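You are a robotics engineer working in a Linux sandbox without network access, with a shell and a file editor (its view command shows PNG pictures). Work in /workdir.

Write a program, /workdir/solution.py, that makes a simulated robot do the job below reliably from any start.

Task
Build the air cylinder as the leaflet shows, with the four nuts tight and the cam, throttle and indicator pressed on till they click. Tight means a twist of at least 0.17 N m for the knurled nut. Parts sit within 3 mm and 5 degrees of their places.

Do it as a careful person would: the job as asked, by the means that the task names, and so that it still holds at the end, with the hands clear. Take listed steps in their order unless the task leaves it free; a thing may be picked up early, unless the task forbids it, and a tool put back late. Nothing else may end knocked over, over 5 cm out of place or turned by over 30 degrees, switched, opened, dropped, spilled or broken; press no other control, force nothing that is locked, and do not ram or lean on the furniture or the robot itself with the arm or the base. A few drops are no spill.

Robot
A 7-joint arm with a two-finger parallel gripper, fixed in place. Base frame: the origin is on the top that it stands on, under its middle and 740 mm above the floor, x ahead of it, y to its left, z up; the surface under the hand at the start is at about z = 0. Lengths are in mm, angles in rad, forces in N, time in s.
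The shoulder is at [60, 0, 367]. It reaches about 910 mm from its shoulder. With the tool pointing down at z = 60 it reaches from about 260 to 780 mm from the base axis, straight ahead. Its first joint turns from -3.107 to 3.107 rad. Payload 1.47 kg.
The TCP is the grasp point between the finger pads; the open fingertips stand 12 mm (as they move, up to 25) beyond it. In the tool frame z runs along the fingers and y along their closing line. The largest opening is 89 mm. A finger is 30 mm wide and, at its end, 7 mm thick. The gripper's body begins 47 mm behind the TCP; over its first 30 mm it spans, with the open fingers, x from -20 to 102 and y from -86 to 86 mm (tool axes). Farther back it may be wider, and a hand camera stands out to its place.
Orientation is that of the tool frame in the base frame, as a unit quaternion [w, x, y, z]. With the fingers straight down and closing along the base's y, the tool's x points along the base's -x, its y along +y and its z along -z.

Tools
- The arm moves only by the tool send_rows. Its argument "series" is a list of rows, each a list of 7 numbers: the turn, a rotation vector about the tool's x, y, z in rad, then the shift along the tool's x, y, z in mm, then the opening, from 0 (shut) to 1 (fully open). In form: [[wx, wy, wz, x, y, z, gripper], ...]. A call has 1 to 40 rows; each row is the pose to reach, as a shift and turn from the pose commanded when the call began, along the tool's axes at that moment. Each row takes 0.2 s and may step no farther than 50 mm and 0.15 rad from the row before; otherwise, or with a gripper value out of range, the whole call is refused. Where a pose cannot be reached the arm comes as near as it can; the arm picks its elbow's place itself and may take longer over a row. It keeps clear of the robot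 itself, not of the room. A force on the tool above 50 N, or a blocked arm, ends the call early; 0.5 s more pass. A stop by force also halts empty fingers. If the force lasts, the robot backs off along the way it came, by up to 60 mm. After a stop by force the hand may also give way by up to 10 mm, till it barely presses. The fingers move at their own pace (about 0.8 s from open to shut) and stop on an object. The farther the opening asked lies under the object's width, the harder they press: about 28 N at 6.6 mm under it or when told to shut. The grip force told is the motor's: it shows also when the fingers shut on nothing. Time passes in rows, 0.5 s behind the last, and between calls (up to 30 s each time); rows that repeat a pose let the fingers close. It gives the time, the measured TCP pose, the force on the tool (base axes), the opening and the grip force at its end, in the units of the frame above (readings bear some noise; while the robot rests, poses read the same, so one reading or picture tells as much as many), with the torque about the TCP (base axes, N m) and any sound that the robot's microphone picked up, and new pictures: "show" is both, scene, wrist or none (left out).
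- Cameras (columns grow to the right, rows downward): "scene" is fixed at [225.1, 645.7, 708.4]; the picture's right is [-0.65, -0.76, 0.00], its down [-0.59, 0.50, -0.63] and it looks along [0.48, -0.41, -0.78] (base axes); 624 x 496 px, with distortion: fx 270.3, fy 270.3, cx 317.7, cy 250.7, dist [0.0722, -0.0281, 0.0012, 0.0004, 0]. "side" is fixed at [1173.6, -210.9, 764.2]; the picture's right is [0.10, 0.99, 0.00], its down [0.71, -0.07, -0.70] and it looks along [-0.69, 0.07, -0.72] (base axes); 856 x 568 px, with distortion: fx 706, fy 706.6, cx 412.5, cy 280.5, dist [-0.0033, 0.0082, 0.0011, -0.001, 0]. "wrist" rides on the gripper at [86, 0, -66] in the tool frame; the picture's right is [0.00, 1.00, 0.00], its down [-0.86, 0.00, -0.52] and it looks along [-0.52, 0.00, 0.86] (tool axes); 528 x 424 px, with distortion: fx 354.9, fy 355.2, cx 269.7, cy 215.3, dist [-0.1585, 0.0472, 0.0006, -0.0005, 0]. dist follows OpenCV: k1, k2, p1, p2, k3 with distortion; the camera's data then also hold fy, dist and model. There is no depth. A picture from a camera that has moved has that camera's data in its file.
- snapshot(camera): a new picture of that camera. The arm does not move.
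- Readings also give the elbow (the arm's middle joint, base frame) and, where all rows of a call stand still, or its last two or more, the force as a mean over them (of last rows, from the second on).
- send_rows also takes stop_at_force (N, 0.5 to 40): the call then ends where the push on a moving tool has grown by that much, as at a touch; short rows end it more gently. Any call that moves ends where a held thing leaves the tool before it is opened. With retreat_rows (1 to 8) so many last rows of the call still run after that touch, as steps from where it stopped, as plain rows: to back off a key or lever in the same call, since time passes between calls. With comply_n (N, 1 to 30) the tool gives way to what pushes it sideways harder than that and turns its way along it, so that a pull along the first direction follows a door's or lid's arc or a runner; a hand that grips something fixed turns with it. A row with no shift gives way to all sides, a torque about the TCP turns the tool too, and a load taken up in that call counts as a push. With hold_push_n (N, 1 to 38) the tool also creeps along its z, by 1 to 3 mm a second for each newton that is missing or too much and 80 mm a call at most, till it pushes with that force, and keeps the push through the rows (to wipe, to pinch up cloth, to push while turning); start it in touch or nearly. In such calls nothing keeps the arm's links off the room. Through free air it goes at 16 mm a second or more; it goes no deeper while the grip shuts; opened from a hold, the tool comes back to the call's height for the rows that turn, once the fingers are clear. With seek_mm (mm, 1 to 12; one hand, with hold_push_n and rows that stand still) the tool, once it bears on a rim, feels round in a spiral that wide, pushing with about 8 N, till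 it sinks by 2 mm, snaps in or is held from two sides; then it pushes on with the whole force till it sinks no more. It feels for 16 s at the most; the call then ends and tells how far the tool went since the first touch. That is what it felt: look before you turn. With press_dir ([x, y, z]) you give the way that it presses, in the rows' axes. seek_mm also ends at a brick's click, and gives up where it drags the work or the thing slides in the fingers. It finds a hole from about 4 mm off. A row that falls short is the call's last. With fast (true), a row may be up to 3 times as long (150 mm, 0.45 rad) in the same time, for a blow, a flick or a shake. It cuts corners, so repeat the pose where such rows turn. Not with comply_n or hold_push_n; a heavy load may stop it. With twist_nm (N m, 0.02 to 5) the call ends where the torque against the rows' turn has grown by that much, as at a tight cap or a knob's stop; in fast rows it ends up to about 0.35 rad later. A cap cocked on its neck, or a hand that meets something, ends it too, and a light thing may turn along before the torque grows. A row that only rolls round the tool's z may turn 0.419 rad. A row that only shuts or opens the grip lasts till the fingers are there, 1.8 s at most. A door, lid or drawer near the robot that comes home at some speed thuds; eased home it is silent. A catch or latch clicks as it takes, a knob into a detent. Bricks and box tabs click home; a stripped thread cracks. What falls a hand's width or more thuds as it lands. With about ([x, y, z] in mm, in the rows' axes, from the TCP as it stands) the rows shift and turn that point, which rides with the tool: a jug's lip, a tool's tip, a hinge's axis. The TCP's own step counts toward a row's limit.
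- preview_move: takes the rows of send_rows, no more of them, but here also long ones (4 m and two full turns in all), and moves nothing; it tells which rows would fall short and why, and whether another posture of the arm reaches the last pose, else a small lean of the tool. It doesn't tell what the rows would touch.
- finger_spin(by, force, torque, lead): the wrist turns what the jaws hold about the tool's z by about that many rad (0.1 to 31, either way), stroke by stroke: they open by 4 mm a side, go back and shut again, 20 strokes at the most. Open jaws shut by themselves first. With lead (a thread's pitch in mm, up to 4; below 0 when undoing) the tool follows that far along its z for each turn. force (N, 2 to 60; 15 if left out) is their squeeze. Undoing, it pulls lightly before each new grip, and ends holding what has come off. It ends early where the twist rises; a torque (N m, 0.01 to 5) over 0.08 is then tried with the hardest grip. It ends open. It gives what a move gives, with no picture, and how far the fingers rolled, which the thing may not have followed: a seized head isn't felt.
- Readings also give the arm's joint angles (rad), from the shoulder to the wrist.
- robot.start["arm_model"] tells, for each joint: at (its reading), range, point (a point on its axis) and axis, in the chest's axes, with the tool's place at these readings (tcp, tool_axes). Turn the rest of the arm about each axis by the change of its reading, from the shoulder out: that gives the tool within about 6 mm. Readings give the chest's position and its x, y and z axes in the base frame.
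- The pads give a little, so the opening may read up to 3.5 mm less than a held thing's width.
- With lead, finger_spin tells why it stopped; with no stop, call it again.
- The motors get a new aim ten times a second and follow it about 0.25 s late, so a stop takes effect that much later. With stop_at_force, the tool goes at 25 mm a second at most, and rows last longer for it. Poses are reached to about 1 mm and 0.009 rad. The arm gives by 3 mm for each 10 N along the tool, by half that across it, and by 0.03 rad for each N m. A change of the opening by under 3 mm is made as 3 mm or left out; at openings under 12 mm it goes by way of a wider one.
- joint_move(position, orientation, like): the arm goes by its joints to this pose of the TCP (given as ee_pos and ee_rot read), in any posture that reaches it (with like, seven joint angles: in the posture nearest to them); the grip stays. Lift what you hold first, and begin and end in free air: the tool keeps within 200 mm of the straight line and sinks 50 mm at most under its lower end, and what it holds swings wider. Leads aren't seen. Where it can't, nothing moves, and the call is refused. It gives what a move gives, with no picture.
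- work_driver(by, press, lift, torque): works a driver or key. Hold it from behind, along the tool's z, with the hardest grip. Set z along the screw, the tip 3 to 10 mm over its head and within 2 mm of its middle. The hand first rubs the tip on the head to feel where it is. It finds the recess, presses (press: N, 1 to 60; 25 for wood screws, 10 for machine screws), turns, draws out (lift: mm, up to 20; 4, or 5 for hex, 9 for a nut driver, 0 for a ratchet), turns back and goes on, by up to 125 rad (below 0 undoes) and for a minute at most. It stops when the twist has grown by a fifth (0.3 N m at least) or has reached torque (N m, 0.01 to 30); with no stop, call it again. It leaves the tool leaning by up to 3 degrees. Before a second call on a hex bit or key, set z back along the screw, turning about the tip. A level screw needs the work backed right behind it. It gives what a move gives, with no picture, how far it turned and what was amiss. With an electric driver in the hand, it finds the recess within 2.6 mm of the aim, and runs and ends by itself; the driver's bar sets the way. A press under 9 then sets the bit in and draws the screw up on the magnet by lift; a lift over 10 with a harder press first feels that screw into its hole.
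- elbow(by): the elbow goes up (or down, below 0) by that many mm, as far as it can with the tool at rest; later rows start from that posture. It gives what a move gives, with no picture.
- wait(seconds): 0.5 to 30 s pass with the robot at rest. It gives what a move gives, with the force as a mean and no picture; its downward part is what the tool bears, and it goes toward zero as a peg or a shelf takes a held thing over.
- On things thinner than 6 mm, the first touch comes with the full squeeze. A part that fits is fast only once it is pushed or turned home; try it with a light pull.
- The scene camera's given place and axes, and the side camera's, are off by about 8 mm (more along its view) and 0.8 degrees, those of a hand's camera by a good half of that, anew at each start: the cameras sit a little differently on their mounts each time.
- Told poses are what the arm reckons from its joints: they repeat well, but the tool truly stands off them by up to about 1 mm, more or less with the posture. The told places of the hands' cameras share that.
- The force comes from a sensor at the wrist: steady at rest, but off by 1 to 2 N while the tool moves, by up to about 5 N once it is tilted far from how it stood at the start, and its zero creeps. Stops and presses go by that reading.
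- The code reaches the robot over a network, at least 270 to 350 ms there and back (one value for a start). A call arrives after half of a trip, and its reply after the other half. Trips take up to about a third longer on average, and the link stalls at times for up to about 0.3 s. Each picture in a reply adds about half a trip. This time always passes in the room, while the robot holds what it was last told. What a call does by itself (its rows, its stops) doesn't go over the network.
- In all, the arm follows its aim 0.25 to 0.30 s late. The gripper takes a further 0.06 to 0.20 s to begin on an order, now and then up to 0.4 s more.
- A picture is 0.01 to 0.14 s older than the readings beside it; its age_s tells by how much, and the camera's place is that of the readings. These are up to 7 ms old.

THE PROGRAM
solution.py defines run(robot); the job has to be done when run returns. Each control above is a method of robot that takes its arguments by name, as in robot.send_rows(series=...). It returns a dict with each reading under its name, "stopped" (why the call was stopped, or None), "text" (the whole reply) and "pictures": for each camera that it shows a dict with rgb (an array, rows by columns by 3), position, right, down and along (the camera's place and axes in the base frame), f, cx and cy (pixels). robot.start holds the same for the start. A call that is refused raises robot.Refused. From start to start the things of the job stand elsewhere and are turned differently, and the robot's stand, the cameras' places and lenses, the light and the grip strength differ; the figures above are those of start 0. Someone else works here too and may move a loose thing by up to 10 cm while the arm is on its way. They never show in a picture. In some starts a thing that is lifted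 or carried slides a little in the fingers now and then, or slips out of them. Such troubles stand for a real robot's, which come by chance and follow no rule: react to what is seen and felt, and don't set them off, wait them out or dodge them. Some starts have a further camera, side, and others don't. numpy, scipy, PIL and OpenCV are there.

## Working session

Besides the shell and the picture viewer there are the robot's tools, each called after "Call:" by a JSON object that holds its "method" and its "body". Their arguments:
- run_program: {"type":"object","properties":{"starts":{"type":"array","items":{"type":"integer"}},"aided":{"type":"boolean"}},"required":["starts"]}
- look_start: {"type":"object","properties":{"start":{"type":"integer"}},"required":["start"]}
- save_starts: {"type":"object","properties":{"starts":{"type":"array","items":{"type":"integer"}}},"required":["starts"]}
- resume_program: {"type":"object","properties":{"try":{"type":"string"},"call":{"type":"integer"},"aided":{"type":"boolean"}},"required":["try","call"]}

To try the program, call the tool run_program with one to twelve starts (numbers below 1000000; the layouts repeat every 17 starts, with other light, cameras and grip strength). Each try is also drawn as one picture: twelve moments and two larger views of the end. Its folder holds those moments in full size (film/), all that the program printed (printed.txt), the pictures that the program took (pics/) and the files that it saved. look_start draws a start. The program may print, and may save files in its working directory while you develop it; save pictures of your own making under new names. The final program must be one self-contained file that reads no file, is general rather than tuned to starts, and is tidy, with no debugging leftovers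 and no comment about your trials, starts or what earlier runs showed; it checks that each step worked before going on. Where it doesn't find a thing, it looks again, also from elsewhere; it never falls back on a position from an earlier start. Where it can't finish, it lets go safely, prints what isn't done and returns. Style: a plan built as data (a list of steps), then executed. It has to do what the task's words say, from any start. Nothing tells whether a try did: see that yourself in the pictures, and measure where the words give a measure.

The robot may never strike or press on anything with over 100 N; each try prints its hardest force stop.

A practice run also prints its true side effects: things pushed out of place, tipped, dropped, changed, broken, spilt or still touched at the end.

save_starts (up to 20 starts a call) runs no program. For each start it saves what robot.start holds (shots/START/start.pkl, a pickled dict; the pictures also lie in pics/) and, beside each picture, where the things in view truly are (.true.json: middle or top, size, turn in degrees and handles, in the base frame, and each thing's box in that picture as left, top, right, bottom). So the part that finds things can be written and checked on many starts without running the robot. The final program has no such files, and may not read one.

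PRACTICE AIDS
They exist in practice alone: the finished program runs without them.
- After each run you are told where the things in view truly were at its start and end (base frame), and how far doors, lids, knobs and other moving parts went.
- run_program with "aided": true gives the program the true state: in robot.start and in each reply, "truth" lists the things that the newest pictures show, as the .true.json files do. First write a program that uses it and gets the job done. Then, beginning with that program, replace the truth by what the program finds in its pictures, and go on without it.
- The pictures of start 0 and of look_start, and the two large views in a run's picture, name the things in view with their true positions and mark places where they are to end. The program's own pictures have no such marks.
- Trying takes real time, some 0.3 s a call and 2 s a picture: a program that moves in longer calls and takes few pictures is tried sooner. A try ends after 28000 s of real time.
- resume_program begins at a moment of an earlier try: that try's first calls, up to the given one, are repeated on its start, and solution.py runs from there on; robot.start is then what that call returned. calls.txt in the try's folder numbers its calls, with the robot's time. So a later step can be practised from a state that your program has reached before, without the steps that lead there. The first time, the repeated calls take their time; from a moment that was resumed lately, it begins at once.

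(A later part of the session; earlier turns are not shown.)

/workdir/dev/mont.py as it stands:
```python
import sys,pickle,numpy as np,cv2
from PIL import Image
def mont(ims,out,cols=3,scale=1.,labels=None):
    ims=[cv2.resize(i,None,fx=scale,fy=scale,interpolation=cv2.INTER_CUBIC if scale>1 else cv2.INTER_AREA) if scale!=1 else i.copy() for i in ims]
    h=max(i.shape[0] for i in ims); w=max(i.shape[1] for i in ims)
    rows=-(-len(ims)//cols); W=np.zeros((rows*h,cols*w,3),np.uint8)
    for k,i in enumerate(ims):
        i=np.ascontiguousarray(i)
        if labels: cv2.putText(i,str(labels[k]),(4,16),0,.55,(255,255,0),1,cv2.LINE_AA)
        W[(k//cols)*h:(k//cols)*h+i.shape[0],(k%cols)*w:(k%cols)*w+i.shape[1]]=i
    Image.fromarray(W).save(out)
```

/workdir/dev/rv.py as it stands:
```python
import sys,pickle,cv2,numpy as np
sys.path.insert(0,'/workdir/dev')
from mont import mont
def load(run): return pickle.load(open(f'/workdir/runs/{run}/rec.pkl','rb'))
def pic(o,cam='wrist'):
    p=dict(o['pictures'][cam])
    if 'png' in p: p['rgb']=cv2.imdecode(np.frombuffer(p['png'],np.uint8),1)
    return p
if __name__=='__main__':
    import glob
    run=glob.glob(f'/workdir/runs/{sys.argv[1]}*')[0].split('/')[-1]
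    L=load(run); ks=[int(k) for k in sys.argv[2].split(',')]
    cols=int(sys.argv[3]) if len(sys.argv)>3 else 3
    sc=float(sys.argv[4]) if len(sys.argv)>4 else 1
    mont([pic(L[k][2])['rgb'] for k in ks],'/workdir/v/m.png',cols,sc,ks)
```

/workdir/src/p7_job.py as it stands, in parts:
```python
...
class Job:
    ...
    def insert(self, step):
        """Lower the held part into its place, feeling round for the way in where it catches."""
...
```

View /workdir/runs/016_start3/film.png

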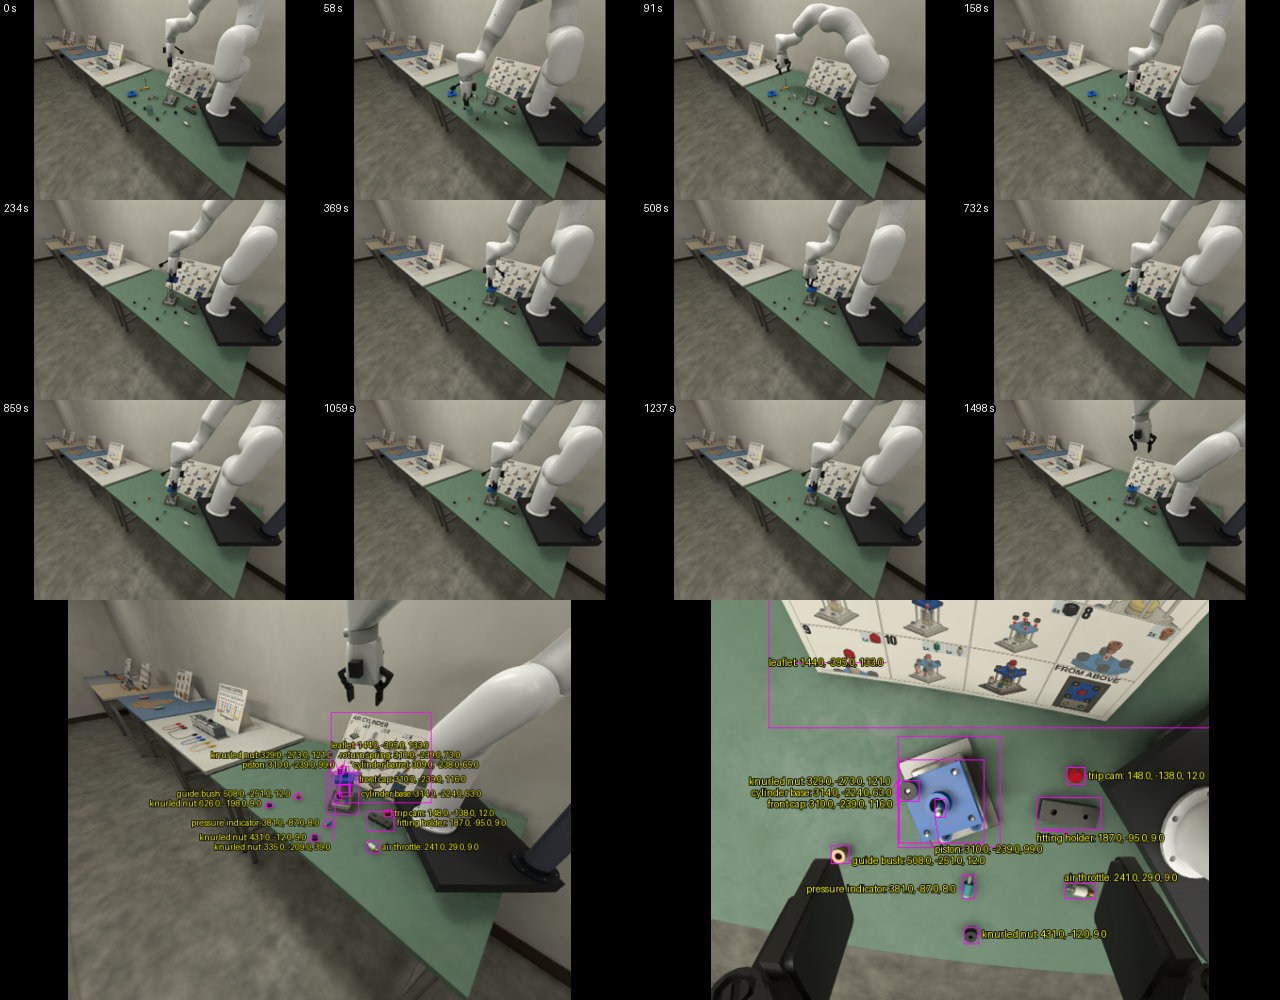

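```bash
cd /workdir && cat > dev/dump.py <<'E'
import sys,glob; sys.path.insert(0,'/workdir/dev')
from rv import *
np.set_printoptions(precision=2,suppress=True,linewidth=200)
run=glob.glob(f'/workdir/runs/{sys.argv[1]}*')[0].split('/')[-1]
L=load(run); names=sys.argv[4].split(',') if len(sys.argv)>4 else []
for k in range(int(sys.argv[2]),min(int(sys.argv[3])+1,len(L))):
    n,kw,o=L[k]
    if isinstance(o,str): print(k,n,o); continue
    tr=[(t['name'].split()[-1],t['centre'],t['yaw'],t['tilt'],t['foot_top_z']) for t in o.get('truth',[]) if t['name'].split()[-1] in names and (not t['name'].endswith('nut') or t['centre'][2]>12)]
    if n=='snapshot': print(k,'snap',tr); continue
    print(k,n[:4],{a[:5]:b for a,b in kw.items() if a!='series'},(len(kw['series']),*np.round(kw['series'][-1],2)[[2,5,6]].tolist()) if 'series' in kw else '',o['ee_pos'],o['force'],o['moment'],o['finger_gap'],(o['stopped'] or '')[:30],o.get('heard') or '')
E
python dev/dump.py 016_start3 141 366 cap,base,nut | awk '!/wait/ || NR%4==0' | cut -c1-250
```

```text
141 send {'stop_': 5} (9, -0.0, 36.95, 0.0) [330.3, -272.7, 167.3] [0.7, 0.8, 0.1] [-0.12, 0.08, -0.01] 21.6  
142 snap [('base', [321.0, -223.0, 63.0], 158.0, 0, [0.0, 126.0]), ('cap', [315.0, -237.0, 113.0], 68.0, 0, [95.0, 130.0]), ('nut', [331.0, -273.0, 144.0], -44.0, 0, [135.0, 152.0])]
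143 send {} (3, -0.0, 6.47, 0.0) [330.5, -273.2, 160.9] [1.0, 0.9, 0.0] [-0.13, 0.15, 0.0] 21.6  
144 send {'stop_': 3.5} (7, -0.0, 10.5, 0.0) [330.5, -273.2, 152.3] [0.8, 0.8, 0.4] [-0.11, 0.13, -0.01] 21.6 stopped in row 7: the force on 
145 send {'twist': 0.2} (9, 3.01, 0.0, 0.0) [331.0, -273.4, 151.8] [5.0, -0.3, -3.4] [-0.09, 0.13, 0.01] 21.6  
146 send {} (14, 1.08, 0.0, 0.3) [331.0, -273.5, 152.7] [0.7, 0.8, -0.4] [-0.13, 0.1, -0.01] 26.9  
147 send {} (1, 0.0, 2.76, 0.3) [329.7, -272.3, 149.1] [0.6, 0.7, -0.2] [-0.11, 0.09, 0.0] 26.9  
148 send {'twist': 0.2} (14, -1.08, 0.0, 0.0) [329.9, -273.0, 148.6] [1.9, -0.5, 0.1] [-0.17, 0.11, 0.01] 21.6  
149 send {} (15, 1.08, 0.0, 0.3) [330.1, -272.9, 148.9] [0.7, 0.8, -0.1] [-0.13, 0.1, 0.0] 26.4  
150 send {} (1, 0.0, -0.54, 0.3) [330.1, -273.1, 150.2] [0.7, 0.8, 0.0] [-0.13, 0.09, 0.0] 26.4  
151 send {'twist': 0.2} (15, -1.08, 0.0, 0.0) [330.2, -273.2, 149.3] [1.9, -3.3, -0.3] [-0.1, 0.07, 0.01] 21.1  
152 send {} (14, 1.08, 0.0, 0.3) [331.1, -272.8, 149.8] [0.6, 0.8, -0.2] [-0.13, 0.08, -0.01] 26.4  
153 send {} (1, 0.0, 0.15, 0.3) [330.7, -272.7, 149.7] [0.6, 0.8, -0.1] [-0.12, 0.08, 0.0] 26.4  
154 send {'twist': 0.2} (14, -1.08, 0.0, 0.0) [330.3, -273.2, 149.0] [2.7, -2.5, 0.0] [-0.06, 0.07, 0.01] 21.1  
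155 send {} (14, 1.08, 0.0, 0.3) [330.4, -272.9, 149.9] [0.5, 0.9, 0.2] [-0.13, 0.08, -0.01] 26.4  
156 send {} (1, 0.0, 0.08, 0.3) [330.2, -272.7, 149.7] [0.7, 0.9, -0.1] [-0.14, 0.1, -0.01] 26.4  
157 send {'twist': 0.2} (14, -1.08, 0.0, 0.0) [330.0, -273.3, 149.1] [2.6, -2.2, 0.3] [-0.14, 0.1, -0.02] 21.1  
158 send {} (14, 1.08, 0.0, 0.3) [330.5, -272.7, 150.2] [0.7, 0.8, 0.2] [-0.12, 0.1, 0.01] 26.4  
159 send {} (1, -0.0, 0.17, 0.3) [330.4, -272.5, 150.1] [0.7, 0.7, -0.1] [-0.11, 0.11, -0.01] 26.4  
160 send {'twist': 0.2} (14, -1.09, 0.0, 0.0) [329.9, -273.3, 148.1] [-1.2, -2.8, -0.1] [-0.17, 0.07, 0.02] 21.6  
161 send {} (15, 1.08, 0.0, 0.3) [330.4, -273.3, 149.2] [0.6, 1.2, -0.4] [-0.18, 0.08, 0.0] 26.4  
162 send {} (1, 0.0, -0.05, 0.3) [330.4, -273.2, 149.2] [0.5, 1.1, -0.5] [-0.17, 0.07, 0.0] 26.4  
163 send {'twist': 0.2} (15, -1.08, 0.0, 0.0) [330.6, -273.3, 148.4] [1.5, -1.8, -0.2] [-0.19, 0.13, -0.02] 21.6  
164 send {} (15, 1.08, 0.0, 0.3) [330.6, -272.9, 149.4] [0.4, 0.9, -0.1] [-0.15, 0.06, -0.01] 26.4  
165 send {} (1, -0.0, -0.41, 0.3) [330.6, -272.9, 149.3] [0.4, 0.9, -0.1] [-0.14, 0.06, 0.0] 26.4  
166 send {'twist': 0.2} (14, -1.08, 0.0, 0.0) [329.5, -273.5, 148.9] [-0.7, -2.3, -0.4] [-0.18, 0.1, 0.03] 21.6  
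167 send {} (15, 1.08, 0.0, 0.3) [330.1, -273.1, 150.0] [0.7, 1.1, 0.1] [-0.18, 0.1, 0.0] 26.4  
168 send {} (1, 0.0, -0.11, 0.3) [330.2, -272.9, 149.9] [0.6, 1.1, 0.2] [-0.17, 0.08, -0.01] 26.4  
172 wait {'secon': 0.5}  [330.2, -272.9, 149.9] [0.7, 1.1, 0.2] [-0.17, 0.1, 0.0] 26.4  
175 send {} (2, 0.0, 0.0, 0.0) [329.6, -273.1, 149.9] [-1.7, 0.5, 0.7] [-0.18, 0.09, 0.02] 21.6  
176 send {} (2, 0.06, 0.0, 0.0) [329.6, -273.1, 149.8] [-2.9, -1.7, 0.2] [-0.22, 0.04, 0.02] 21.6  
177 send {} (2, 0.06, 0.0, 0.0) [329.7, -273.0, 149.8] [-3.2, -1.9, 0.1] [-0.2, 0.1, 0.01] 21.6  
178 send {} (2, 0.06, 0.0, 0.0) [329.7, -273.1, 149.8] [-3.1, -1.7, 0.2] [-0.26, 0.14, 0.02] 21.6  
179 send {} (2, 0.06, 0.0, 0.0) [329.7, -272.9, 149.8] [-3.1, -1.8, 0.4] [-0.17, 0.07, 0.01] 21.6  
180 send {} (2, 0.06, 0.0, 0.0) [329.8, -272.9, 149.8] [-1.9, -2.1, 0.0] [-0.19, 0.25, 0.01] 21.6  
181 send {} (2, 0.06, 0.0, 0.0) [329.9, -272.9, 149.8] [-2.1, 0.3, 1.2] [-0.14, 0.29, 0.02] 21.6  
182 send {'twist': 0.2} (14, -1.44, 0.0, 0.0) [329.2, -273.4, 149.2] [-2.4, -2.7, 0.0] [-0.16, 0.13, 0.12] 21.6  
183 send {} (15, 1.08, 0.0, 0.3) [330.1, -272.1, 149.8] [0.6, 1.0, 0.2] [-0.16, 0.08, 0.0] 26.4  
184 send {} (1, 0.0, 0.13, 0.3) [330.2, -272.1, 150.0] [0.6, 1.0, 0.2] [-0.15, 0.08, -0.01] 26.4  
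185 send {} (2, 0.0, 0.0, 0.0) [329.5, -272.4, 149.9] [-2.2, 0.9, 1.3] [-0.14, 0.09, -0.01] 21.6  
186 send {} (2, 0.06, 0.0, 0.0) [329.6, -272.4, 149.8] [-2.4, 0.7, 1.3] [-0.17, 0.06, 0.01] 21.6  
187 send {} (2, 0.06, 0.0, 0.0) [329.6, -272.3, 149.8] [-2.2, 0.3, 1.3] [-0.22, 0.25, -0.02] 21.6  
188 send {} (2, 0.06, 0.0, 0.0) [329.6, -272.3, 149.7] [-2.3, 0.4, 1.2] [-0.19, 0.23, 0.02] 21.6  
189 send {} (2, 0.06, 0.0, 0.0) [329.8, -272.3, 149.7] [-2.6, 0.0, 0.9] [-0.17, 0.08, 0.0] 21.6  
190 send {} (2, 0.06, 0.0, 0.0) [329.8, -272.4, 149.7] [-2.2, 0.8, 1.1] [-0.19, 0.13, 0.01] 21.6  
191 send {} (2, 0.06, 0.0, 0.0) [329.9, -272.4, 149.7] [-2.4, 1.2, 1.0] [-0.18, 0.1, 0.02] 21.6  
192 send {'twist': 0.2} (14, -1.44, 0.0, 0.0) [331.8, -272.7, 149.6] [1.0, 0.3, 0.0] [-0.13, 0.09, -0.05] 21.1 stopped in row 5: the torque g 
193 send {} (5, -1.41, 0.0, 0.3) [331.7, -272.6, 149.6] [0.6, 1.2, -0.2] [-0.18, 0.08, 0.0] 26.4  
194 send {} (1, 0.0, -0.06, 0.3) [330.6, -272.7, 149.5] [0.5, 1.3, -0.2] [-0.19, 0.08, 0.0] 26.4  
195 send {} (2, 0.0, 0.0, 0.0) [329.4, -272.8, 149.5] [-2.1, 1.2, 1.2] [-0.18, 0.15, 0.02] 21.1  
196 send {} (2, 0.06, 0.0, 0.0) [329.4, -272.9, 149.5] [-2.5, 1.1, 1.0] [-0.19, 0.15, 0.04] 21.1  
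197 send {} (2, 0.06, 0.0, 0.0) [329.4, -272.9, 149.5] [-2.9, 1.3, 1.5] [-0.24, 0.26, 0.05] 21.1  
198 send {} (2, 0.06, 0.0, 0.0) [329.5, -272.9, 149.5] [-2.1, -0.1, 0.3] [-0.18, 0.17, 0.06] 21.1  
199 send {} (2, 0.06, 0.0, 0.0) [329.5, -272.7, 149.5] [-2.8, 0.3, 1.0] [-0.2, 0.2, 0.07] 21.1  
200 send {} (2, 0.06, 0.0, 0.0) [329.5, -272.7, 149.4] [-2.6, 0.4, 1.1] [-0.19, 0.1, 0.11] 21.1  
201 send {} (2, 0.06, 0.0, 0.0) [329.6, -272.8, 149.4] [-2.2, 0.5, 0.5] [-0.18, 0.05, 0.09] 21.1  
202 send {} (2, 0.06, 0.0, 0.0) [329.6, -272.8, 149.4] [-2.0, 0.5, 0.6] [-0.15, 0.07, 0.11] 21.1  
203 send {} (2, 0.06, 0.0, 0.0) [329.6, -272.8, 149.4] [-2.6, 1.5, 1.2] [-0.17, 0.1, 0.09] 21.1  
204 send {} (2, 0.06, 0.0, 0.0) [329.6, -272.8, 149.3] [-2.7, 1.6, 1.3] [-0.23, 0.08, 0.09] 21.1  
205 send {} (2, 0.06, 0.0, 0.0) [329.6, -272.8, 149.3] [-1.6, 0.2, 0.2] [-0.19, 0.25, 0.09] 21.1  
206 send {} (2, 0.06, 0.0, 0.0) [329.7, -272.9, 149.3] [-2.9, 1.2, 1.1] [-0.21, 0.11, 0.08] 21.1  
207 send {} (2, 0.06, 0.0, 0.0) [329.7, -272.8, 149.2] [-2.5, 0.4, 0.5] [-0.24, 0.13, 0.07] 21.1  
208 send {} (2, 0.06, 0.0, 0.0) [329.7, -272.9, 149.2] [-2.1, 0.2, 0.1] [-0.25, 0.17, 0.06] 21.1  
209 send {} (2, 0.06, 0.0, 0.0) [329.7, -272.8, 149.2] [-1.8, -0.2, 0.1] [-0.22, 0.13, 0.05] 21.1  
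210 send {} (2, 0.06, 0.0, 0.0) [329.8, -272.8, 149.2] [-2.1, 0.2, 0.1] [-0.28, 0.1, 0.09] 21.1  
211 send {} (2, 0.06, 0.0, 0.0) [329.6, -272.8, 149.2] [0.4, -0.6, 0.0] [-0.19, 0.12, 0.13] 21.1  
212 send {} (2, 0.06, 0.0, 0.0) [329.7, -272.8, 149.3] [-1.7, 0.6, 0.1] [-0.21, 0.11, 0.16] 21.1  
213 send {} (2, 0.06, 0.0, 0.0) [329.8, -272.8, 149.3] [-0.7, 1.5, 0.1] [-0.15, 0.07, 0.19] 21.1  
216 wait {'secon': 0.5}  [329.8, -272.8, 149.3] [0.8, 1.1, 0.1] [-0.18, 0.05, 0.05] 21.1  
220 send {} (2, 0.06, 0.0, 0.0) [329.8, -272.8, 149.3] [1.8, 0.0, 0.2] [-0.25, 0.11, 0.14] 21.1  
221 send {} (2, 0.06, 0.0, 0.0) [329.9, -272.8, 149.3] [0.0, 1.7, 0.9] [-0.09, 0.16, 0.14] 21.1  
222 send {} (2, 0.06, 0.0, 0.0) [329.9, -272.8, 149.2] [0.3, 1.0, 0.5] [-0.22, 0.08, 0.16] 21.1  
223 send {} (2, 0.06, 0.0, 0.0) [329.9, -272.9, 149.2] [1.9, -0.4, 0.1] [-0.27, 0.12, 0.19] 21.1  
224 wait {'secon': 0.5}  [329.9, -272.8, 149.2] [1.4, 0.4, 0.2] [-0.19, 0.12, 0.09] 21.1  
228 wait {'secon': 0.5}  [329.9, -272.8, 149.2] [1.3, 0.6, 0.2] [-0.2, 0.13, 0.06] 21.1  
230 send {'twist': 0.2} (11, -2.4, 0.0, 0.0) [330.5, -273.2, 149.6] [1.5, 2.0, 0.2] [-0.17, 0.09, -0.08] 22.1 stopped in row 4: the torque g 
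231 send {} (6, -1.81, 0.0, 0.3) [330.2, -273.0, 149.5] [0.7, 0.8, 0.0] [-0.11, 0.09, -0.01] 26.9  
232 send {} (1, 0.0, -0.09, 0.3) [330.2, -273.2, 149.5] [0.8, 0.9, 0.2] [-0.14, 0.11, -0.01] 26.9  
233 send {} (2, 0.0, 0.0, 0.0) [329.3, -273.3, 149.4] [-2.0, 0.0, 0.5] [-0.11, 0.11, -0.04] 21.1  
234 send {} (2, 0.06, 0.0, 0.0) [329.4, -273.2, 149.4] [-3.2, -1.7, 0.3] [-0.22, 0.04, 0.11] 21.1  
235 send {} (2, 0.06, 0.0, 0.0) [329.4, -273.1, 149.4] [-0.9, -2.1, 0.3] [-0.2, 0.21, 0.17] 21.1  
236 send {} (2, 0.06, 0.0, 0.0) [329.4, -273.2, 149.3] [-0.8, -1.7, 0.3] [-0.23, 0.28, 0.18] 21.6  
240 wait {'secon': 0.5}  [329.3, -273.1, 149.4] [-0.8, -1.7, 0.4] [-0.21, 0.14, 0.06] 21.6  
243 send {} (2, 0.06, 0.0, 0.0) [329.4, -273.1, 149.3] [-0.6, 0.2, -0.2] [-0.2, 0.19, 0.24] 21.6  
244 wait {'secon': 0.5}  [329.4, -273.1, 149.3] [0.3, 1.2, 0.2] [-0.21, 0.16, 0.11] 21.6  
248 wait {'secon': 0.5}  [329.4, -273.1, 149.3] [1.0, 1.3, 0.4] [-0.18, 0.14, 0.08] 21.6  
250 send {} (2, 0.06, 0.0, 0.0) [329.5, -273.2, 149.3] [-1.7, 0.9, 0.7] [-0.2, 0.13, 0.22] 21.6  
252 wait {'secon': 0.5}  [329.4, -273.2, 149.2] [-2.0, 0.9, 0.9] [-0.21, 0.14, 0.11] 21.6  
256 wait {'secon': 0.5}  [329.5, -273.2, 149.2] [-2.5, 1.3, 1.0] [-0.22, 0.04, 0.08] 21.6  
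257 send {} (2, 0.06, 0.0, 0.0) [329.4, -273.1, 149.1] [-1.8, 0.8, 1.5] [-0.15, 0.09, 0.22] 21.6  
260 wait {'secon': 0.5}  [329.4, -273.1, 149.1] [-2.3, 1.2, 1.1] [-0.18, 0.12, 0.1] 21.6  
264 send {} (2, 0.06, 0.0, 0.0) [329.4, -273.1, 149.1] [-0.4, 1.3, 0.4] [-0.17, 0.14, 0.25] 21.6  
268 wait {'secon': 0.5}  [329.3, -273.0, 149.1] [0.4, 1.7, 0.4] [-0.24, 0.07, 0.08] 21.6  
271 send {} (2, 0.06, 0.0, 0.0) [329.4, -273.2, 149.1] [-0.1, 0.9, 0.1] [-0.14, 0.13, 0.26] 21.6  
272 wait {'secon': 0.5}  [329.4, -273.1, 149.1] [-2.2, 1.3, 1.1] [-0.13, 0.15, 0.12] 21.6  
276 wait {'secon': 0.5}  [329.4, -273.1, 149.1] [-2.3, 1.7, 0.9] [-0.14, 0.14, 0.09] 21.6  
278 send {} (2, 0.06, 0.0, 0.0) [329.5, -273.1, 149.1] [-0.4, 1.2, 0.3] [-0.15, 0.11, 0.19] 21.6  
280 wait {'secon': 0.5}  [329.4, -273.1, 149.1] [0.6, 1.0, 0.3] [-0.14, 0.12, 0.12] 21.6  
284 wait {'secon': 0.5}  [329.4, -273.1, 149.1] [0.6, 1.0, 0.3] [-0.14, 0.11, 0.09] 21.6  
285 send {} (2, 0.06, 0.0, 0.0) [329.5, -273.0, 149.1] [0.5, 1.2, 0.5] [-0.18, 0.12, 0.21] 22.1  
288 wait {'secon': 0.5}  [329.5, -273.0, 149.1] [0.8, 1.1, 0.3] [-0.15, 0.13, 0.11] 22.1  
292 send {} (2, 0.06, 0.0, 0.0) [329.5, -273.0, 149.1] [0.5, 1.1, 0.2] [-0.2, 0.08, 0.05] 22.1  
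293 send {} (2, 0.06, 0.0, 0.0) [329.5, -272.9, 149.0] [0.4, 0.6, 0.6] [-0.13, 0.07, 0.07] 22.1  
294 send {} (2, 0.06, 0.0, 0.0) [329.6, -272.8, 149.0] [0.6, 1.1, 0.1] [-0.19, 0.09, 0.15] 22.1  
295 send {} (2, 0.06, 0.0, 0.0) [329.6, -272.8, 149.0] [0.9, 0.7, 0.1] [-0.12, 0.11, 0.19] 22.1  
296 wait {'secon': 0.5}  [329.7, -272.8, 149.0] [0.8, 0.7, 0.3] [-0.13, 0.11, 0.07] 22.1  
300 wait {'secon': 0.5}  [329.7, -272.8, 149.0] [0.8, 0.6, 0.1] [-0.13, 0.09, 0.06] 22.1  
302 send {} (2, 0.06, 0.0, 0.0) [329.7, -272.7, 149.0] [0.9, 1.1, 0.6] [-0.17, 0.09, 0.12] 22.1  
303 send {} (2, 0.06, 0.0, 0.0) [329.7, -272.8, 149.0] [0.8, 0.8, 0.3] [-0.15, 0.09, 0.11] 22.1  
304 send {} (2, 0.06, 0.0, 0.0) [329.8, -272.8, 149.0] [0.8, 1.2, 0.3] [-0.18, 0.1, 0.09] 21.6  
305 send {} (2, 0.06, 0.0, 0.0) [329.9, -272.8, 149.0] [1.1, 0.7, 0.2] [-0.12, 0.12, 0.06] 21.6  
306 send {} (2, 0.06, 0.0, 0.0) [330.0, -272.7, 149.0] [0.8, 1.1, 0.4] [-0.2, 0.06, 0.13] 21.1  
307 send {} (2, 0.06, 0.0, 0.0) [330.2, -272.8, 148.9] [1.2, 0.8, 0.5] [-0.05, 0.16, 0.17] 21.6  
308 send {} (2, 0.06, 0.0, 0.0) [330.4, -272.8, 148.9] [1.0, 0.3, -0.2] [-0.09, 0.1, 0.26] 21.6  
312 wait {'secon': 0.5}  [330.4, -272.7, 148.9] [1.1, 1.0, -0.2] [-0.23, 0.08, 0.04] 21.6  
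315 send {} (2, 0.06, 0.0, 0.0) [330.4, -272.9, 148.9] [1.4, 0.9, 0.0] [-0.22, 0.15, 0.2] 21.6  
316 wait {'secon': 0.5}  [330.3, -272.8, 148.9] [1.0, 1.6, 0.0] [-0.31, 0.12, 0.09] 21.6  
320 wait {'secon': 0.5}  [330.3, -272.8, 148.9] [1.6, 1.0, 0.0] [-0.31, 0.09, 0.04] 21.6  
322 send {'twist': 0.2} (11, -2.4, 0.0, 0.0) [330.9, -272.4, 149.2] [0.4, 1.2, 0.5] [-0.17, 0.07, -0.05] 21.6 stopped in row 3: the torque g 
323 send {} (5, -1.39, 0.0, 0.3) [330.4, -272.6, 149.3] [0.2, 1.5, -0.3] [-0.19, 0.07, 0.0] 26.9  
324 send {} (1, 0.0, -0.43, 0.3) [330.4, -272.6, 149.4] [0.2, 0.9, -0.2] [-0.2, 0.08, 0.01] 26.9  
325 send {} (2, 0.0, 0.0, 0.0) [328.1, -273.2, 148.8] [-4.4, -0.3, 0.8] [-0.18, 0.1, -0.01] 22.1  
326 send {} (2, 0.06, 0.0, 0.0) [328.2, -273.4, 148.8] [-3.3, -0.2, 0.1] [-0.2, 0.12, 0.13] 22.1  
327 send {} (2, 0.06, 0.0, 0.0) [328.1, -273.0, 148.8] [-3.2, -0.1, 0.0] [-0.2, 0.04, 0.12] 22.1  
328 send {} (2, 0.06, 0.0, 0.0) [328.1, -273.2, 148.8] [-3.7, -0.8, -0.4] [-0.19, 0.14, 0.1] 22.1  
329 send {} (2, 0.06, 0.0, 0.0) [328.1, -273.3, 148.9] [-3.0, -0.2, -0.2] [-0.2, 0.23, 0.06] 21.6  
330 send {} (2, 0.06, 0.0, 0.0) [328.2, -273.4, 148.8] [-2.8, -1.8, -0.2] [-0.25, 0.23, 0.06] 21.1  
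331 send {} (2, 0.06, 0.0, 0.0) [328.3, -273.2, 148.8] [-3.7, 1.1, 1.9] [-0.18, 0.25, 0.14] 21.1  
332 send {} (2, 0.06, 0.0, 0.0) [328.2, -273.4, 148.8] [-2.9, 0.0, -0.2] [-0.18, 0.24, 0.2] 21.6  
336 wait {'secon': 0.5}  [328.2, -273.4, 148.8] [-2.5, 0.1, -0.2] [-0.16, 0.25, 0.05] 21.6  
339 send {} (2, 0.06, 0.0, 0.0) [328.3, -273.2, 148.8] [-3.6, 1.2, 1.6] [-0.11, 0.16, 0.03] 21.6  
340 send {} (2, 0.06, 0.0, 0.0) [328.4, -273.2, 148.8] [-2.9, 0.3, -0.4] [-0.2, 0.05, 0.03] 21.6  
341 send {} (2, 0.06, 0.0, 0.0) [328.5, -273.2, 148.8] [-3.4, 0.7, -0.3] [-0.23, 0.11, 0.03] 21.6  
342 send {} (2, 0.06, 0.0, 0.0) [328.6, -273.3, 148.8] [-4.4, 0.5, 1.0] [-0.11, 0.14, 0.05] 21.6  
343 send {} (2, 0.06, 0.0, 0.0) [328.7, -273.2, 149.0] [-3.8, 0.1, -0.2] [-0.22, 0.13, 0.15] 21.6  
344 send {} (2, 0.06, 0.0, 0.0) [329.0, -272.9, 149.0] [-4.3, 0.3, -0.1] [-0.15, 0.1, 0.23] 21.6  
348 wait {'secon': 0.5}  [329.1, -272.9, 149.0] [-4.1, 0.2, -0.1] [-0.15, 0.07, 0.2] 21.6  
351 send {} (2, 0.0, 0.0, 0.38) [330.1, -273.5, 149.4] [2.2, -0.8, -0.6] [-0.18, 0.01, -0.02] 33.6  
352 send {} (3, 0.0, -30.68, 0.38) [329.7, -273.6, 180.3] [0.5, 0.9, 0.0] [-0.13, 0.07, 0.0] 33.6  
353 snap [('base', [312.0, -225.0, 63.0], 165.0, 0, [0.0, 126.0]), ('cap', [309.0, -240.0, 116.0], 75.0, 8, [91.0, 141.0]), ('nut', [329.0, -274.0, 121.0], 110.0, 0, [112.0, 129.0])]
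354 send {} (11, 1.28, 67.94, 1.0) [532.3, -123.5, 112.3] [0.1, 0.7, -0.1] [-0.09, -0.01, 0.0] 88.8  
355 snap [('base', [312.0, -225.0, 63.0], 165.0, 0, [0.0, 126.0]), ('cap', [309.0, -240.0, 116.0], 75.0, 8, [91.0, 141.0]), ('nut', [329.0, -274.0, 121.0], 110.0, 0, [112.0, 129.0])]
356 send {} (2, 0.0, 0.0, 0.43) [532.4, -123.2, 112.4] [0.4, 0.8, 0.1] [-0.11, 0.06, 0.0] 38.1  
357 send {'stop_': 5} (18, -0.0, 80.14, 0.43) [531.4, -123.5, 32.3] [0.4, 0.9, -0.3] [-0.13, 0.05, 0.0] 38.1  
358 send {'stop_': 5} (2, -0.0, 0.04, 0.43) [531.3, -123.4, 32.4] [0.3, 0.9, -0.4] [-0.13, 0.04, 0.01] 38.1  
359 snap [('base', [312.0, -225.0, 63.0], 165.0, 0, [0.0, 126.0]), ('cap', [309.0, -240.0, 116.0], 75.0, 8, [91.0, 141.0]), ('nut', [329.0, -274.0, 121.0], 110.0, 0, [112.0, 129.0])]
360 send {} (2, 0.0, 0.0, 0.0) [531.9, -123.2, 32.2] [0.5, 0.9, -0.4] [-0.13, 0.07, -0.01] 21.6  
361 send {} (1, 0.0, -7.94, 0.0) [532.0, -122.9, 39.7] [0.9, 0.8, -0.3] [-0.12, 0.12, 0.0] 21.6  
362 send {} (2, 0.0, -14.14, 0.0) [531.0, -122.8, 54.1] [0.6, 1.1, -0.3] [-0.16, 0.08, 0.0] 21.6  
363 snap [('base', [312.0, -225.0, 63.0], 165.0, 0, [0.0, 126.0]), ('cap', [309.0, -240.0, 116.0], 75.0, 8, [91.0, 141.0]), ('nut', [329.0, -274.0, 121.0], 110.0, 0, [112.0, 129.0]), ('nut', [532.0, -123.0, 30.0], -6.0, 0, [22.0, 39.0])]
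364 send {} (19, 0.13, -147.81, 0.0) [298.6, -200.3, 202.1] [0.7, 0.6, -0.3] [-0.08, 0.11, 0.0] 21.6  
365 send {'stop_': 5} (8, -0.0, 34.74, 0.0) [298.8, -199.9, 167.7] [0.3, 0.8, -0.5] [-0.11, 0.04, 0.0] 21.6  
366 snap [('base', [312.0, -225.0, 63.0], 165.0, 0, [0.0, 126.0]), ('cap', [309.0, -240.0, 116.0], 75.0, 8, [91.0, 141.0]), ('nut', [329.0, -274.0, 121.0], 110.0, 0, [112.0, 129.0]), ('nut', [300.0, -200.0, 144.0], -13.0, 0, [136.0, 153.0])]
```

```bash
cd /workdir && for r in 008_start3 009_start3 010_start3 011_start1 012_start0 012_start1 012_start13 012_start16 013_start1 013_start13 014_start18 014_start30 014_start35 014_start47 014_start52; do python - $r <<'E'
import sys; sys.path.insert(0,'dev')
from rv import *
try: L=load(sys.argv[1])
except Exception as e: print(sys.argv[1],'none'); sys.exit()
print('==',sys.argv[1],len(L)); last=None
for k,(n,kw,o) in enumerate(L):
    if n!='snapshot' or isinstance(o,str): continue
    T=o.get('truth',[])
    cap=[(t['tilt'],t['foot_top_z']) for t in T if t['name'].endswith('cap') and t['centre'][2]>100]
    nuts=sorted(t['foot_top_z'][0] for t in T if t['name'].endswith('nut') and 100<t['centre'][2]<131)
    b=[(t['centre'][:2],t['yaw']) for t in T if t['name'].endswith('base')]
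    if cap and nuts and (cap,nuts)!=last: print(k,cap,nuts,b); last=(cap,nuts)
E
done; grep -n "def screw" -A42 dev/e7.py | head -90
```

```text
== 008_start3 142
== 009_start3 200
187 [(0, [95.0, 130.0])] [120.0] [([321.0, -223.0], 158.0)]
189 [(0, [95.0, 130.0])] [117.0] [([321.0, -223.0], 158.0)]
191 [(0, [95.0, 130.0])] [114.0] [([321.0, -223.0], 158.0)]
193 [(5, [92.0, 137.0])] [113.0] [([321.0, -225.0], 157.0)]
== 010_start3 410
187 [(0, [95.0, 130.0])] [120.0] [([321.0, -223.0], 158.0)]
== 011_start1 4
012_start0 none
012_start1 none
012_start13 none
012_start16 none
== 013_start1 59
013_start13 none
== 014_start18 437
184 [(0, [95.0, 130.0])] [114.0] [([484.0, 331.0], -173.0)]
203 [(1, [95.0, 131.0])] [114.0] [([484.0, 331.0], -173.0)]
206 [(1, [94.0, 131.0])] [114.0] [([484.0, 331.0], -173.0)]
209 [(1, [94.0, 132.0])] [114.0] [([484.0, 331.0], -173.0)]
251 [(1, [95.0, 131.0])] [114.0, 115.0] [([484.0, 331.0], -173.0)]
265 [(0, [95.0, 130.0])] [114.0, 114.0] [([484.0, 331.0], -173.0)]
308 [(0, [95.0, 130.0])] [114.0, 114.0, 114.0] [([484.0, 330.0], -173.0)]
365 [(0, [95.0, 130.0])] [114.0, 114.0, 114.0, 115.0] [([484.0, 330.0], -173.0)]
379 [(0, [95.0, 130.0])] [114.0, 114.0, 114.0, 114.0] [([484.0, 330.0], -173.0)]
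== 014_start30 421
164 [(0, [95.0, 130.0])] [114.0] [([420.0, -307.0], -64.0)]
180 [(0, [95.0, 131.0])] [114.0] [([419.0, -307.0], -64.0)]
183 [(1, [95.0, 131.0])] [114.0] [([419.0, -307.0], -64.0)]
186 [(1, [94.0, 131.0])] [114.0] [([419.0, -307.0], -64.0)]
189 [(1, [94.0, 132.0])] [114.0] [([419.0, -307.0], -64.0)]
234 [(0, [95.0, 131.0])] [114.0, 114.0] [([419.0, -307.0], -64.0)]
248 [(0, [95.0, 130.0])] [114.0, 114.0] [([419.0, -307.0], -64.0)]
291 [(0, [95.0, 130.0])] [114.0, 114.0, 114.0] [([420.0, -307.0], -63.0)]
348 [(0, [95.0, 130.0])] [114.0, 114.0, 114.0, 114.0] [([419.0, -307.0], -63.0)]
== 014_start35 488
164 [(0, [95.0, 130.0])] [114.0] [([484.0, 331.0], -173.0)]
183 [(1, [95.0, 131.0])] [114.0] [([484.0, 331.0], -173.0)]
186 [(1, [94.0, 131.0])] [114.0] [([484.0, 331.0], -173.0)]
189 [(1, [94.0, 132.0])] [114.0] [([484.0, 331.0], -173.0)]
234 [(1, [95.0, 131.0])] [114.0, 115.0] [([484.0, 331.0], -173.0)]
248 [(0, [95.0, 130.0])] [114.0, 114.0] [([484.0, 331.0], -173.0)]
291 [(0, [95.0, 130.0])] [114.0, 114.0, 114.0] [([484.0, 331.0], -173.0)]
348 [(0, [95.0, 130.0])] [114.0, 114.0, 114.0, 114.0] [([484.0, 331.0], -173.0)]
== 014_start47 421
164 [(0, [95.0, 130.0])] [115.0] [([420.0, -308.0], -64.0)]
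174 [(0, [95.0, 130.0])] [114.0] [([420.0, -308.0], -64.0)]
234 [(0, [95.0, 130.0])] [114.0, 115.0] [([420.0, -308.0], -64.0)]
248 [(0, [95.0, 130.0])] [114.0, 114.0] [([420.0, -308.0], -64.0)]
291 [(0, [95.0, 130.0])] [114.0, 114.0, 115.0] [([420.0, -308.0], -64.0)]
305 [(0, [95.0, 130.0])] [114.0, 114.0, 114.0] [([420.0, -308.0], -64.0)]
348 [(0, [95.0, 130.0])] [114.0, 114.0, 114.0, 114.0] [([420.0, -308.0], -64.0)]
== 014_start52 488
164 [(0, [95.0, 130.0])] [114.0] [([484.0, 331.0], -173.0)]
183 [(1, [95.0, 131.0])] [114.0] [([484.0, 331.0], -173.0)]
186 [(1, [94.0, 131.0])] [114.0] [([484.0, 331.0], -173.0)]
189 [(1, [94.0, 132.0])] [114.0] [([484.0, 331.0], -173.0)]
234 [(0, [95.0, 131.0])] [114.0, 114.0] [([484.0, 331.0], -173.0)]
248 [(0, [95.0, 130.0])] [114.0, 114.0] [([484.0, 331.0], -173.0)]
291 [(0, [95.0, 130.0])] [114.0, 114.0, 114.0] [([484.0, 331.0], -173.0)]
348 [(0, [95.0, 130.0])] [114.0, 114.0, 114.0, 115.0] [([484.0, 331.0], -173.0)]
362 [(0, [95.0, 130.0])] [114.0, 114.0, 114.0, 114.0] [([484.0, 331.0], -173.0)]
```

```bash
cd /workdir && ls v | head -80; python dev/rv.py 016_start3 129,142,353,366 2 1.2
```

```text
a.png
b.png
c.png
m.png
```

```bash
cd /workdir && grep -n -i "nut" dev/e7.py | head -40; grep -n -i -E "stroke|tight|tw |torq" runs/014_start30/printed.txt | cut -c1-230 | head -90
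```

```text
75:def tr(a,tag,names=('nut','cap','base','bush','cam','indicator','throttle')):
123:        H,inhand=carry(a,T,B,iy,'nut',k,rod,0); B=refit(a,B,[],[(KINDS['nut'].shape,H)])
125:        strokes(a,B,rod,5.7*math.tau,True); tr(a,f'nut{k}')
131:                if n>4 and n%2: tr(a,'..',('cap','nut'))
69:[141 t=255.8 rt=221] stroke 2.1 J7 2.576 p [ 447.4 -263.2  152.2] aim [ 446.6 -262.8  152.6] F [ 1.9 -1.3 -1.3] M [-0.11, -0.05, 0.01] gap 21.7 28.2  []
70:[144 t=265.0 rt=235] stroke 7.3 J7 2.569 p [ 446.1 -263.3  149.4] aim [ 446.46 -263.13  149.88] F [ 2.7 -2.6  0.2] M [-0.1, -0.06, 0.01] gap 21.7 27.6  []
71:[147 t=274.9 rt=249] stroke 12.5 J7 2.557 p [ 446.1 -263.5  149.4] aim [ 446.52 -262.92  149.73] F [-2.2 -1.2  1.1] M [0.01, 0.0, -0.01] gap 21.7 27.7  []
72:[150 t=284.1 rt=258] stroke 17.7 J7 2.559 p [ 445.9 -263.4  148.9] aim [ 446.29 -263.13  149.44] F [-0.1 -1.5  0.4] M [0.04, -0.01, 0.01] gap 21.7 28.1  []
73:[153 t=294.2 rt=272] stroke 22.9 J7 2.56 p [ 446.  -263.3  148.8] aim [ 446.36 -263.06  149.43] F [-1.1 -1.5  0.4] M [-0.1, 0.01, -0.03] gap 21.7 27.8  []
74:[156 t=304.1 rt=283] stroke 28.1 J7 2.55 p [ 446.7 -263.5  148.8] aim [ 446.57 -263.35  149.37] F [ 1.9 -0.2  0.2] M [-0.06, -0.01, -0.03] gap 21.7 27.9  []
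75:[159 t=313.3 rt=296] stroke 33.3 J7 2.555 p [ 446.1 -263.2  149.5] aim [ 446.39 -263.05  149.73] F [-1.8 -1.5  0.7] M [-0.02, -0.01, 0.0] gap 21.7 28.0  []
76:[162 t=321.6 rt=306] stroke 35.8 J7 0.01 p [ 446.6 -263.4  148.9] aim [ 446.55 -263.16  149.55] F [ 3.2 -2.6  0.3] M [-0.14, 0.03, 0.02] gap 22.0 27.4  []
100:   T 191 tight [('base', [419.0, -307.0, 63.0], -64.0, 0, [0.0, 126.0]), ('cap', [433.0, -300.0, 113.0], -63.0, 1, [94.0, 132.0]), ('nut', [445.0, -263.0, 122.0], -157.0, 0, [114.0, 131.0])]
111:[211 t=399.6 rt=414] stroke 2.2 J7 2.473 p [ 420.8 -337.7  151.6] aim [ 420.  -337.   151.9] F [ 1.5 -1.9 -0.7] M [-0.07, 0.08, 0.02] gap 21.7 27.6  []
112:[214 t=408.9 rt=424] stroke 7.4 J7 2.452 p [ 420.  -337.4  148.5] aim [ 420.64 -337.3   149.32] F [-1.5 -1.4  0.5] M [-0.08, 0.06, 0.02] gap 22.0 27.5  []
113:[217 t=418.4 rt=437] stroke 12.6 J7 2.464 p [ 420.2 -337.8  148.9] aim [ 420.89 -337.23  149.76] F [-2.4 -1.4  0.5] M [-0.05, -0.03, 0.03] gap 22.0 27.8  []
114:[220 t=428.2 rt=448] stroke 17.8 J7 2.464 p [ 419.4 -337.4  148.5] aim [ 421.07 -337.17  149.58] F [-2.6 -1.2  0.7] M [-0.08, -0.02, 0.03] gap 22.0 27.6  []
115:[223 t=437.5 rt=459] stroke 23.0 J7 2.468 p [ 420.2 -337.4  149.1] aim [ 420.62 -337.28  149.54] F [-1.8 -0.9  0.2] M [-0.04, 0.0, 0.03] gap 22.0 28.0  []
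116:[226 t=447.1 rt=471] stroke 28.2 J7 2.457 p [ 420.2 -337.7  149. ] aim [ 420.6  -337.42  149.54] F [-2.2 -0.7  0.9] M [-0.04, 0.04, -0.01] gap 22.0 28.1  []
117:[229 t=457.2 rt=485] stroke 33.4 J7 2.452 p [ 419.8 -337.4  148.8] aim [ 420.48 -337.2   149.43] F [-2.  -0.8  0.6] M [-0.11, 0.0, 0.08] gap 22.0 27.9  []
118:[232 t=465.1 rt=494] stroke 34.6 J7 -1.302 p [ 421.4 -336.7  149.8] aim [ 421.4 -336.7  149.8] F [0.5 1.6 0.6] M [-0.09, 0.07, -0.01] gap 21.7 28.5 stopped in row 5: the torque grew by the amount asked; the commanded pose is n
120:[238 t=479.8 rt=519] turn 1.1380913878186583 p [ 420.8 -337.4  149.5] aim [ 420.8 -337.4  149.5] F [0.1 1.4 0.8] M [-0.11, -0.03, -0.05] gap 21.1 28.3 stopped in row 21: the torque grew by the amount asked; the commanded pose 
129:   T 248 tight [('base', [419.0, -307.0, 63.0], -64.0, 0, [0.0, 126.0]), ('cap', [432.0, -300.0, 113.0], -64.0, 0, [95.0, 130.0]), ('nut', [445.0, -263.0, 122.0], -157.0, 0, [114.0, 131.0]), ('nut', [420.0, -338.0, 123.0], -17
140:[268 t=527.3 rt=571] stroke 2.1 J7 2.559 p [ 471.  -312.7  152.2] aim [ 470.3 -312.   152.5] F [ 3.7 -2.2 -3. ] M [-0.1, -0.05, 0.03] gap 22.0 27.8  []
141:[271 t=536.8 rt=584] stroke 7.3 J7 2.539 p [ 470.4 -312.6  149. ] aim [ 470.57 -312.48  149.58] F [-0.9 -0.8  0.6] M [-0.06, -0.02, 0.0] gap 22.0 27.8  []
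142:[274 t=546.2 rt=594] stroke 12.5 J7 2.534 p [ 470.3 -312.6  149.3] aim [ 470.54 -312.29  149.69] F [-1.6 -0.7  1.2] M [-0.09, 0.03, 0.02] gap 22.0 28.1  []
143:[277 t=555.6 rt=603] stroke 17.7 J7 2.532 p [ 470.2 -312.7  149. ] aim [ 470.47 -312.3   149.51] F [-1.2 -1.1  0.7] M [-0.09, -0.01, -0.02] gap 22.0 27.7  []
144:[280 t=564.6 rt=613] stroke 22.9 J7 2.531 p [ 470.2 -312.5  149.2] aim [ 470.7 -312.2  149.6] F [-1.3 -0.6  0.8] M [-0.11, -0.04, -0.01] gap 22.0 27.3  []
145:[283 t=573.7 rt=623] stroke 28.1 J7 2.529 p [ 470.  -312.5  148.7] aim [ 470.45 -312.2   149.36] F [-1.7  0.1  0.6] M [-0.06, 0.01, -0.01] gap 21.7 28.1  []
146:[286 t=583.2 rt=632] stroke 33.4 J7 2.534 p [ 470.7 -312.4  149.4] aim [ 470.76 -312.05  149.66] F [ 1.3 -1.6  0.5] M [-0.1, 0.01, 0.03] gap 21.7 28.3  []
147:[289 t=591.6 rt=642] stroke 35.8 J7 0.016 p [ 471.9 -313.2  149.1] aim [ 470.61 -312.22  149.58] F [ 4.5 -0.7  0.5] M [-0.2, -0.12, 0.04] gap 21.1 28.3  []
149:[295 t=606.0 rt=664] turn 0.8542740085073377 p [ 471.2 -312.3  150. ] aim [ 471.2 -312.3  150. ] F [0.3 1.6 1. ] M [-0.11, 0.02, -0.02] gap 21.7 28.0 stopped in row 24: the torque grew by the amount asked; the commanded pose i
158:   T 305 tight [('base', [419.0, -307.0, 63.0], -63.0, 0, [0.0, 126.0]), ('cap', [432.0, -300.0, 113.0], -64.0, 0, [95.0, 130.0]), ('nut', [445.0, -262.0, 122.0], -156.0, 0, [114.0, 131.0]), ('nut', [420.0, -337.0, 123.0], -17
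169:[325 t=656.1 rt=719] stroke 2.2 J7 2.66 p [ 395.3 -287.3  152. ] aim [ 395.44 -287.37  152.28] F [0.2 0.7 1. ] M [-0.14, 0.0, -0.01] gap 21.7 28.0  []
170:[328 t=665.3 rt=729] stroke 7.4 J7 2.649 p [ 394.4 -287.   149.2] aim [ 395.26 -287.11  149.73] F [-2.2  0.1  1.2] M [-0.17, 0.1, 0.02] gap 21.1 27.7  []
171:[331 t=674.6 rt=739] stroke 12.6 J7 2.651 p [ 394.8 -287.1  149.1] aim [ 395.1  -286.92  149.48] F [-0.9 -1.3  0.8] M [-0.13, 0.02, 0.0] gap 21.1 28.5  []
172:[334 t=684.4 rt=748] stroke 17.8 J7 2.648 p [ 394.7 -287.2  148.6] aim [ 395.09 -287.01  149.31] F [-1.6 -1.5  0.4] M [-0.12, 0.03, 0.04] gap 21.7 27.9  []
173:[337 t=693.7 rt=757] stroke 23.0 J7 2.628 p [ 395.2 -287.4  149.2] aim [ 395.14 -286.87  149.79] F [ 2.4 -1.   0.7] M [-0.27, -0.02, 0.03] gap 21.7 28.3  []
174:[340 t=702.9 rt=770] stroke 28.2 J7 2.63 p [ 394.5 -287.2  149.1] aim [ 394.97 -286.99  149.54] F [-0.8 -1.7  0.6] M [-0.14, 0.02, 0.05] gap 21.7 27.4  []
175:[343 t=712.0 rt=782] stroke 33.4 J7 2.648 p [ 394.5 -287.3  149.1] aim [ 394.99 -287.04  149.52] F [-1.3 -1.3  0.5] M [-0.12, 0.02, 0.0] gap 21.7 28.1  []
176:[346 t=720.5 rt=796] stroke 35.8 J7 -0.026 p [ 395.9 -287.5  149.1] aim [ 395.58 -287.14  149.46] F [ 1.7 -0.7  0.6] M [-0.06, 0.0, -0.01] gap 21.7 28.0  []
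178:[352 t=733.3 rt=816] turn 1.3235823055573324 p [ 395.6 -287.1  149.9] aim [ 395.6 -287.1  149.9] F [0.5 0.3 0.8] M [-0.05, 0.02, -0.02] gap 22.0 28.5 stopped in row 18: the torque grew by the amount asked; the commanded pose i
187:   T 362 tight [('base', [419.0, -307.0, 63.0], -63.0, 0, [0.0, 126.0]), ('cap', [432.0, -300.0, 113.0], -64.0, 0, [95.0, 130.0]), ('nut', [445.0, -262.0, 122.0], -156.0, 0, [114.0, 131.0]), ('nut', [420.0, -337.0, 123.0], -17
```

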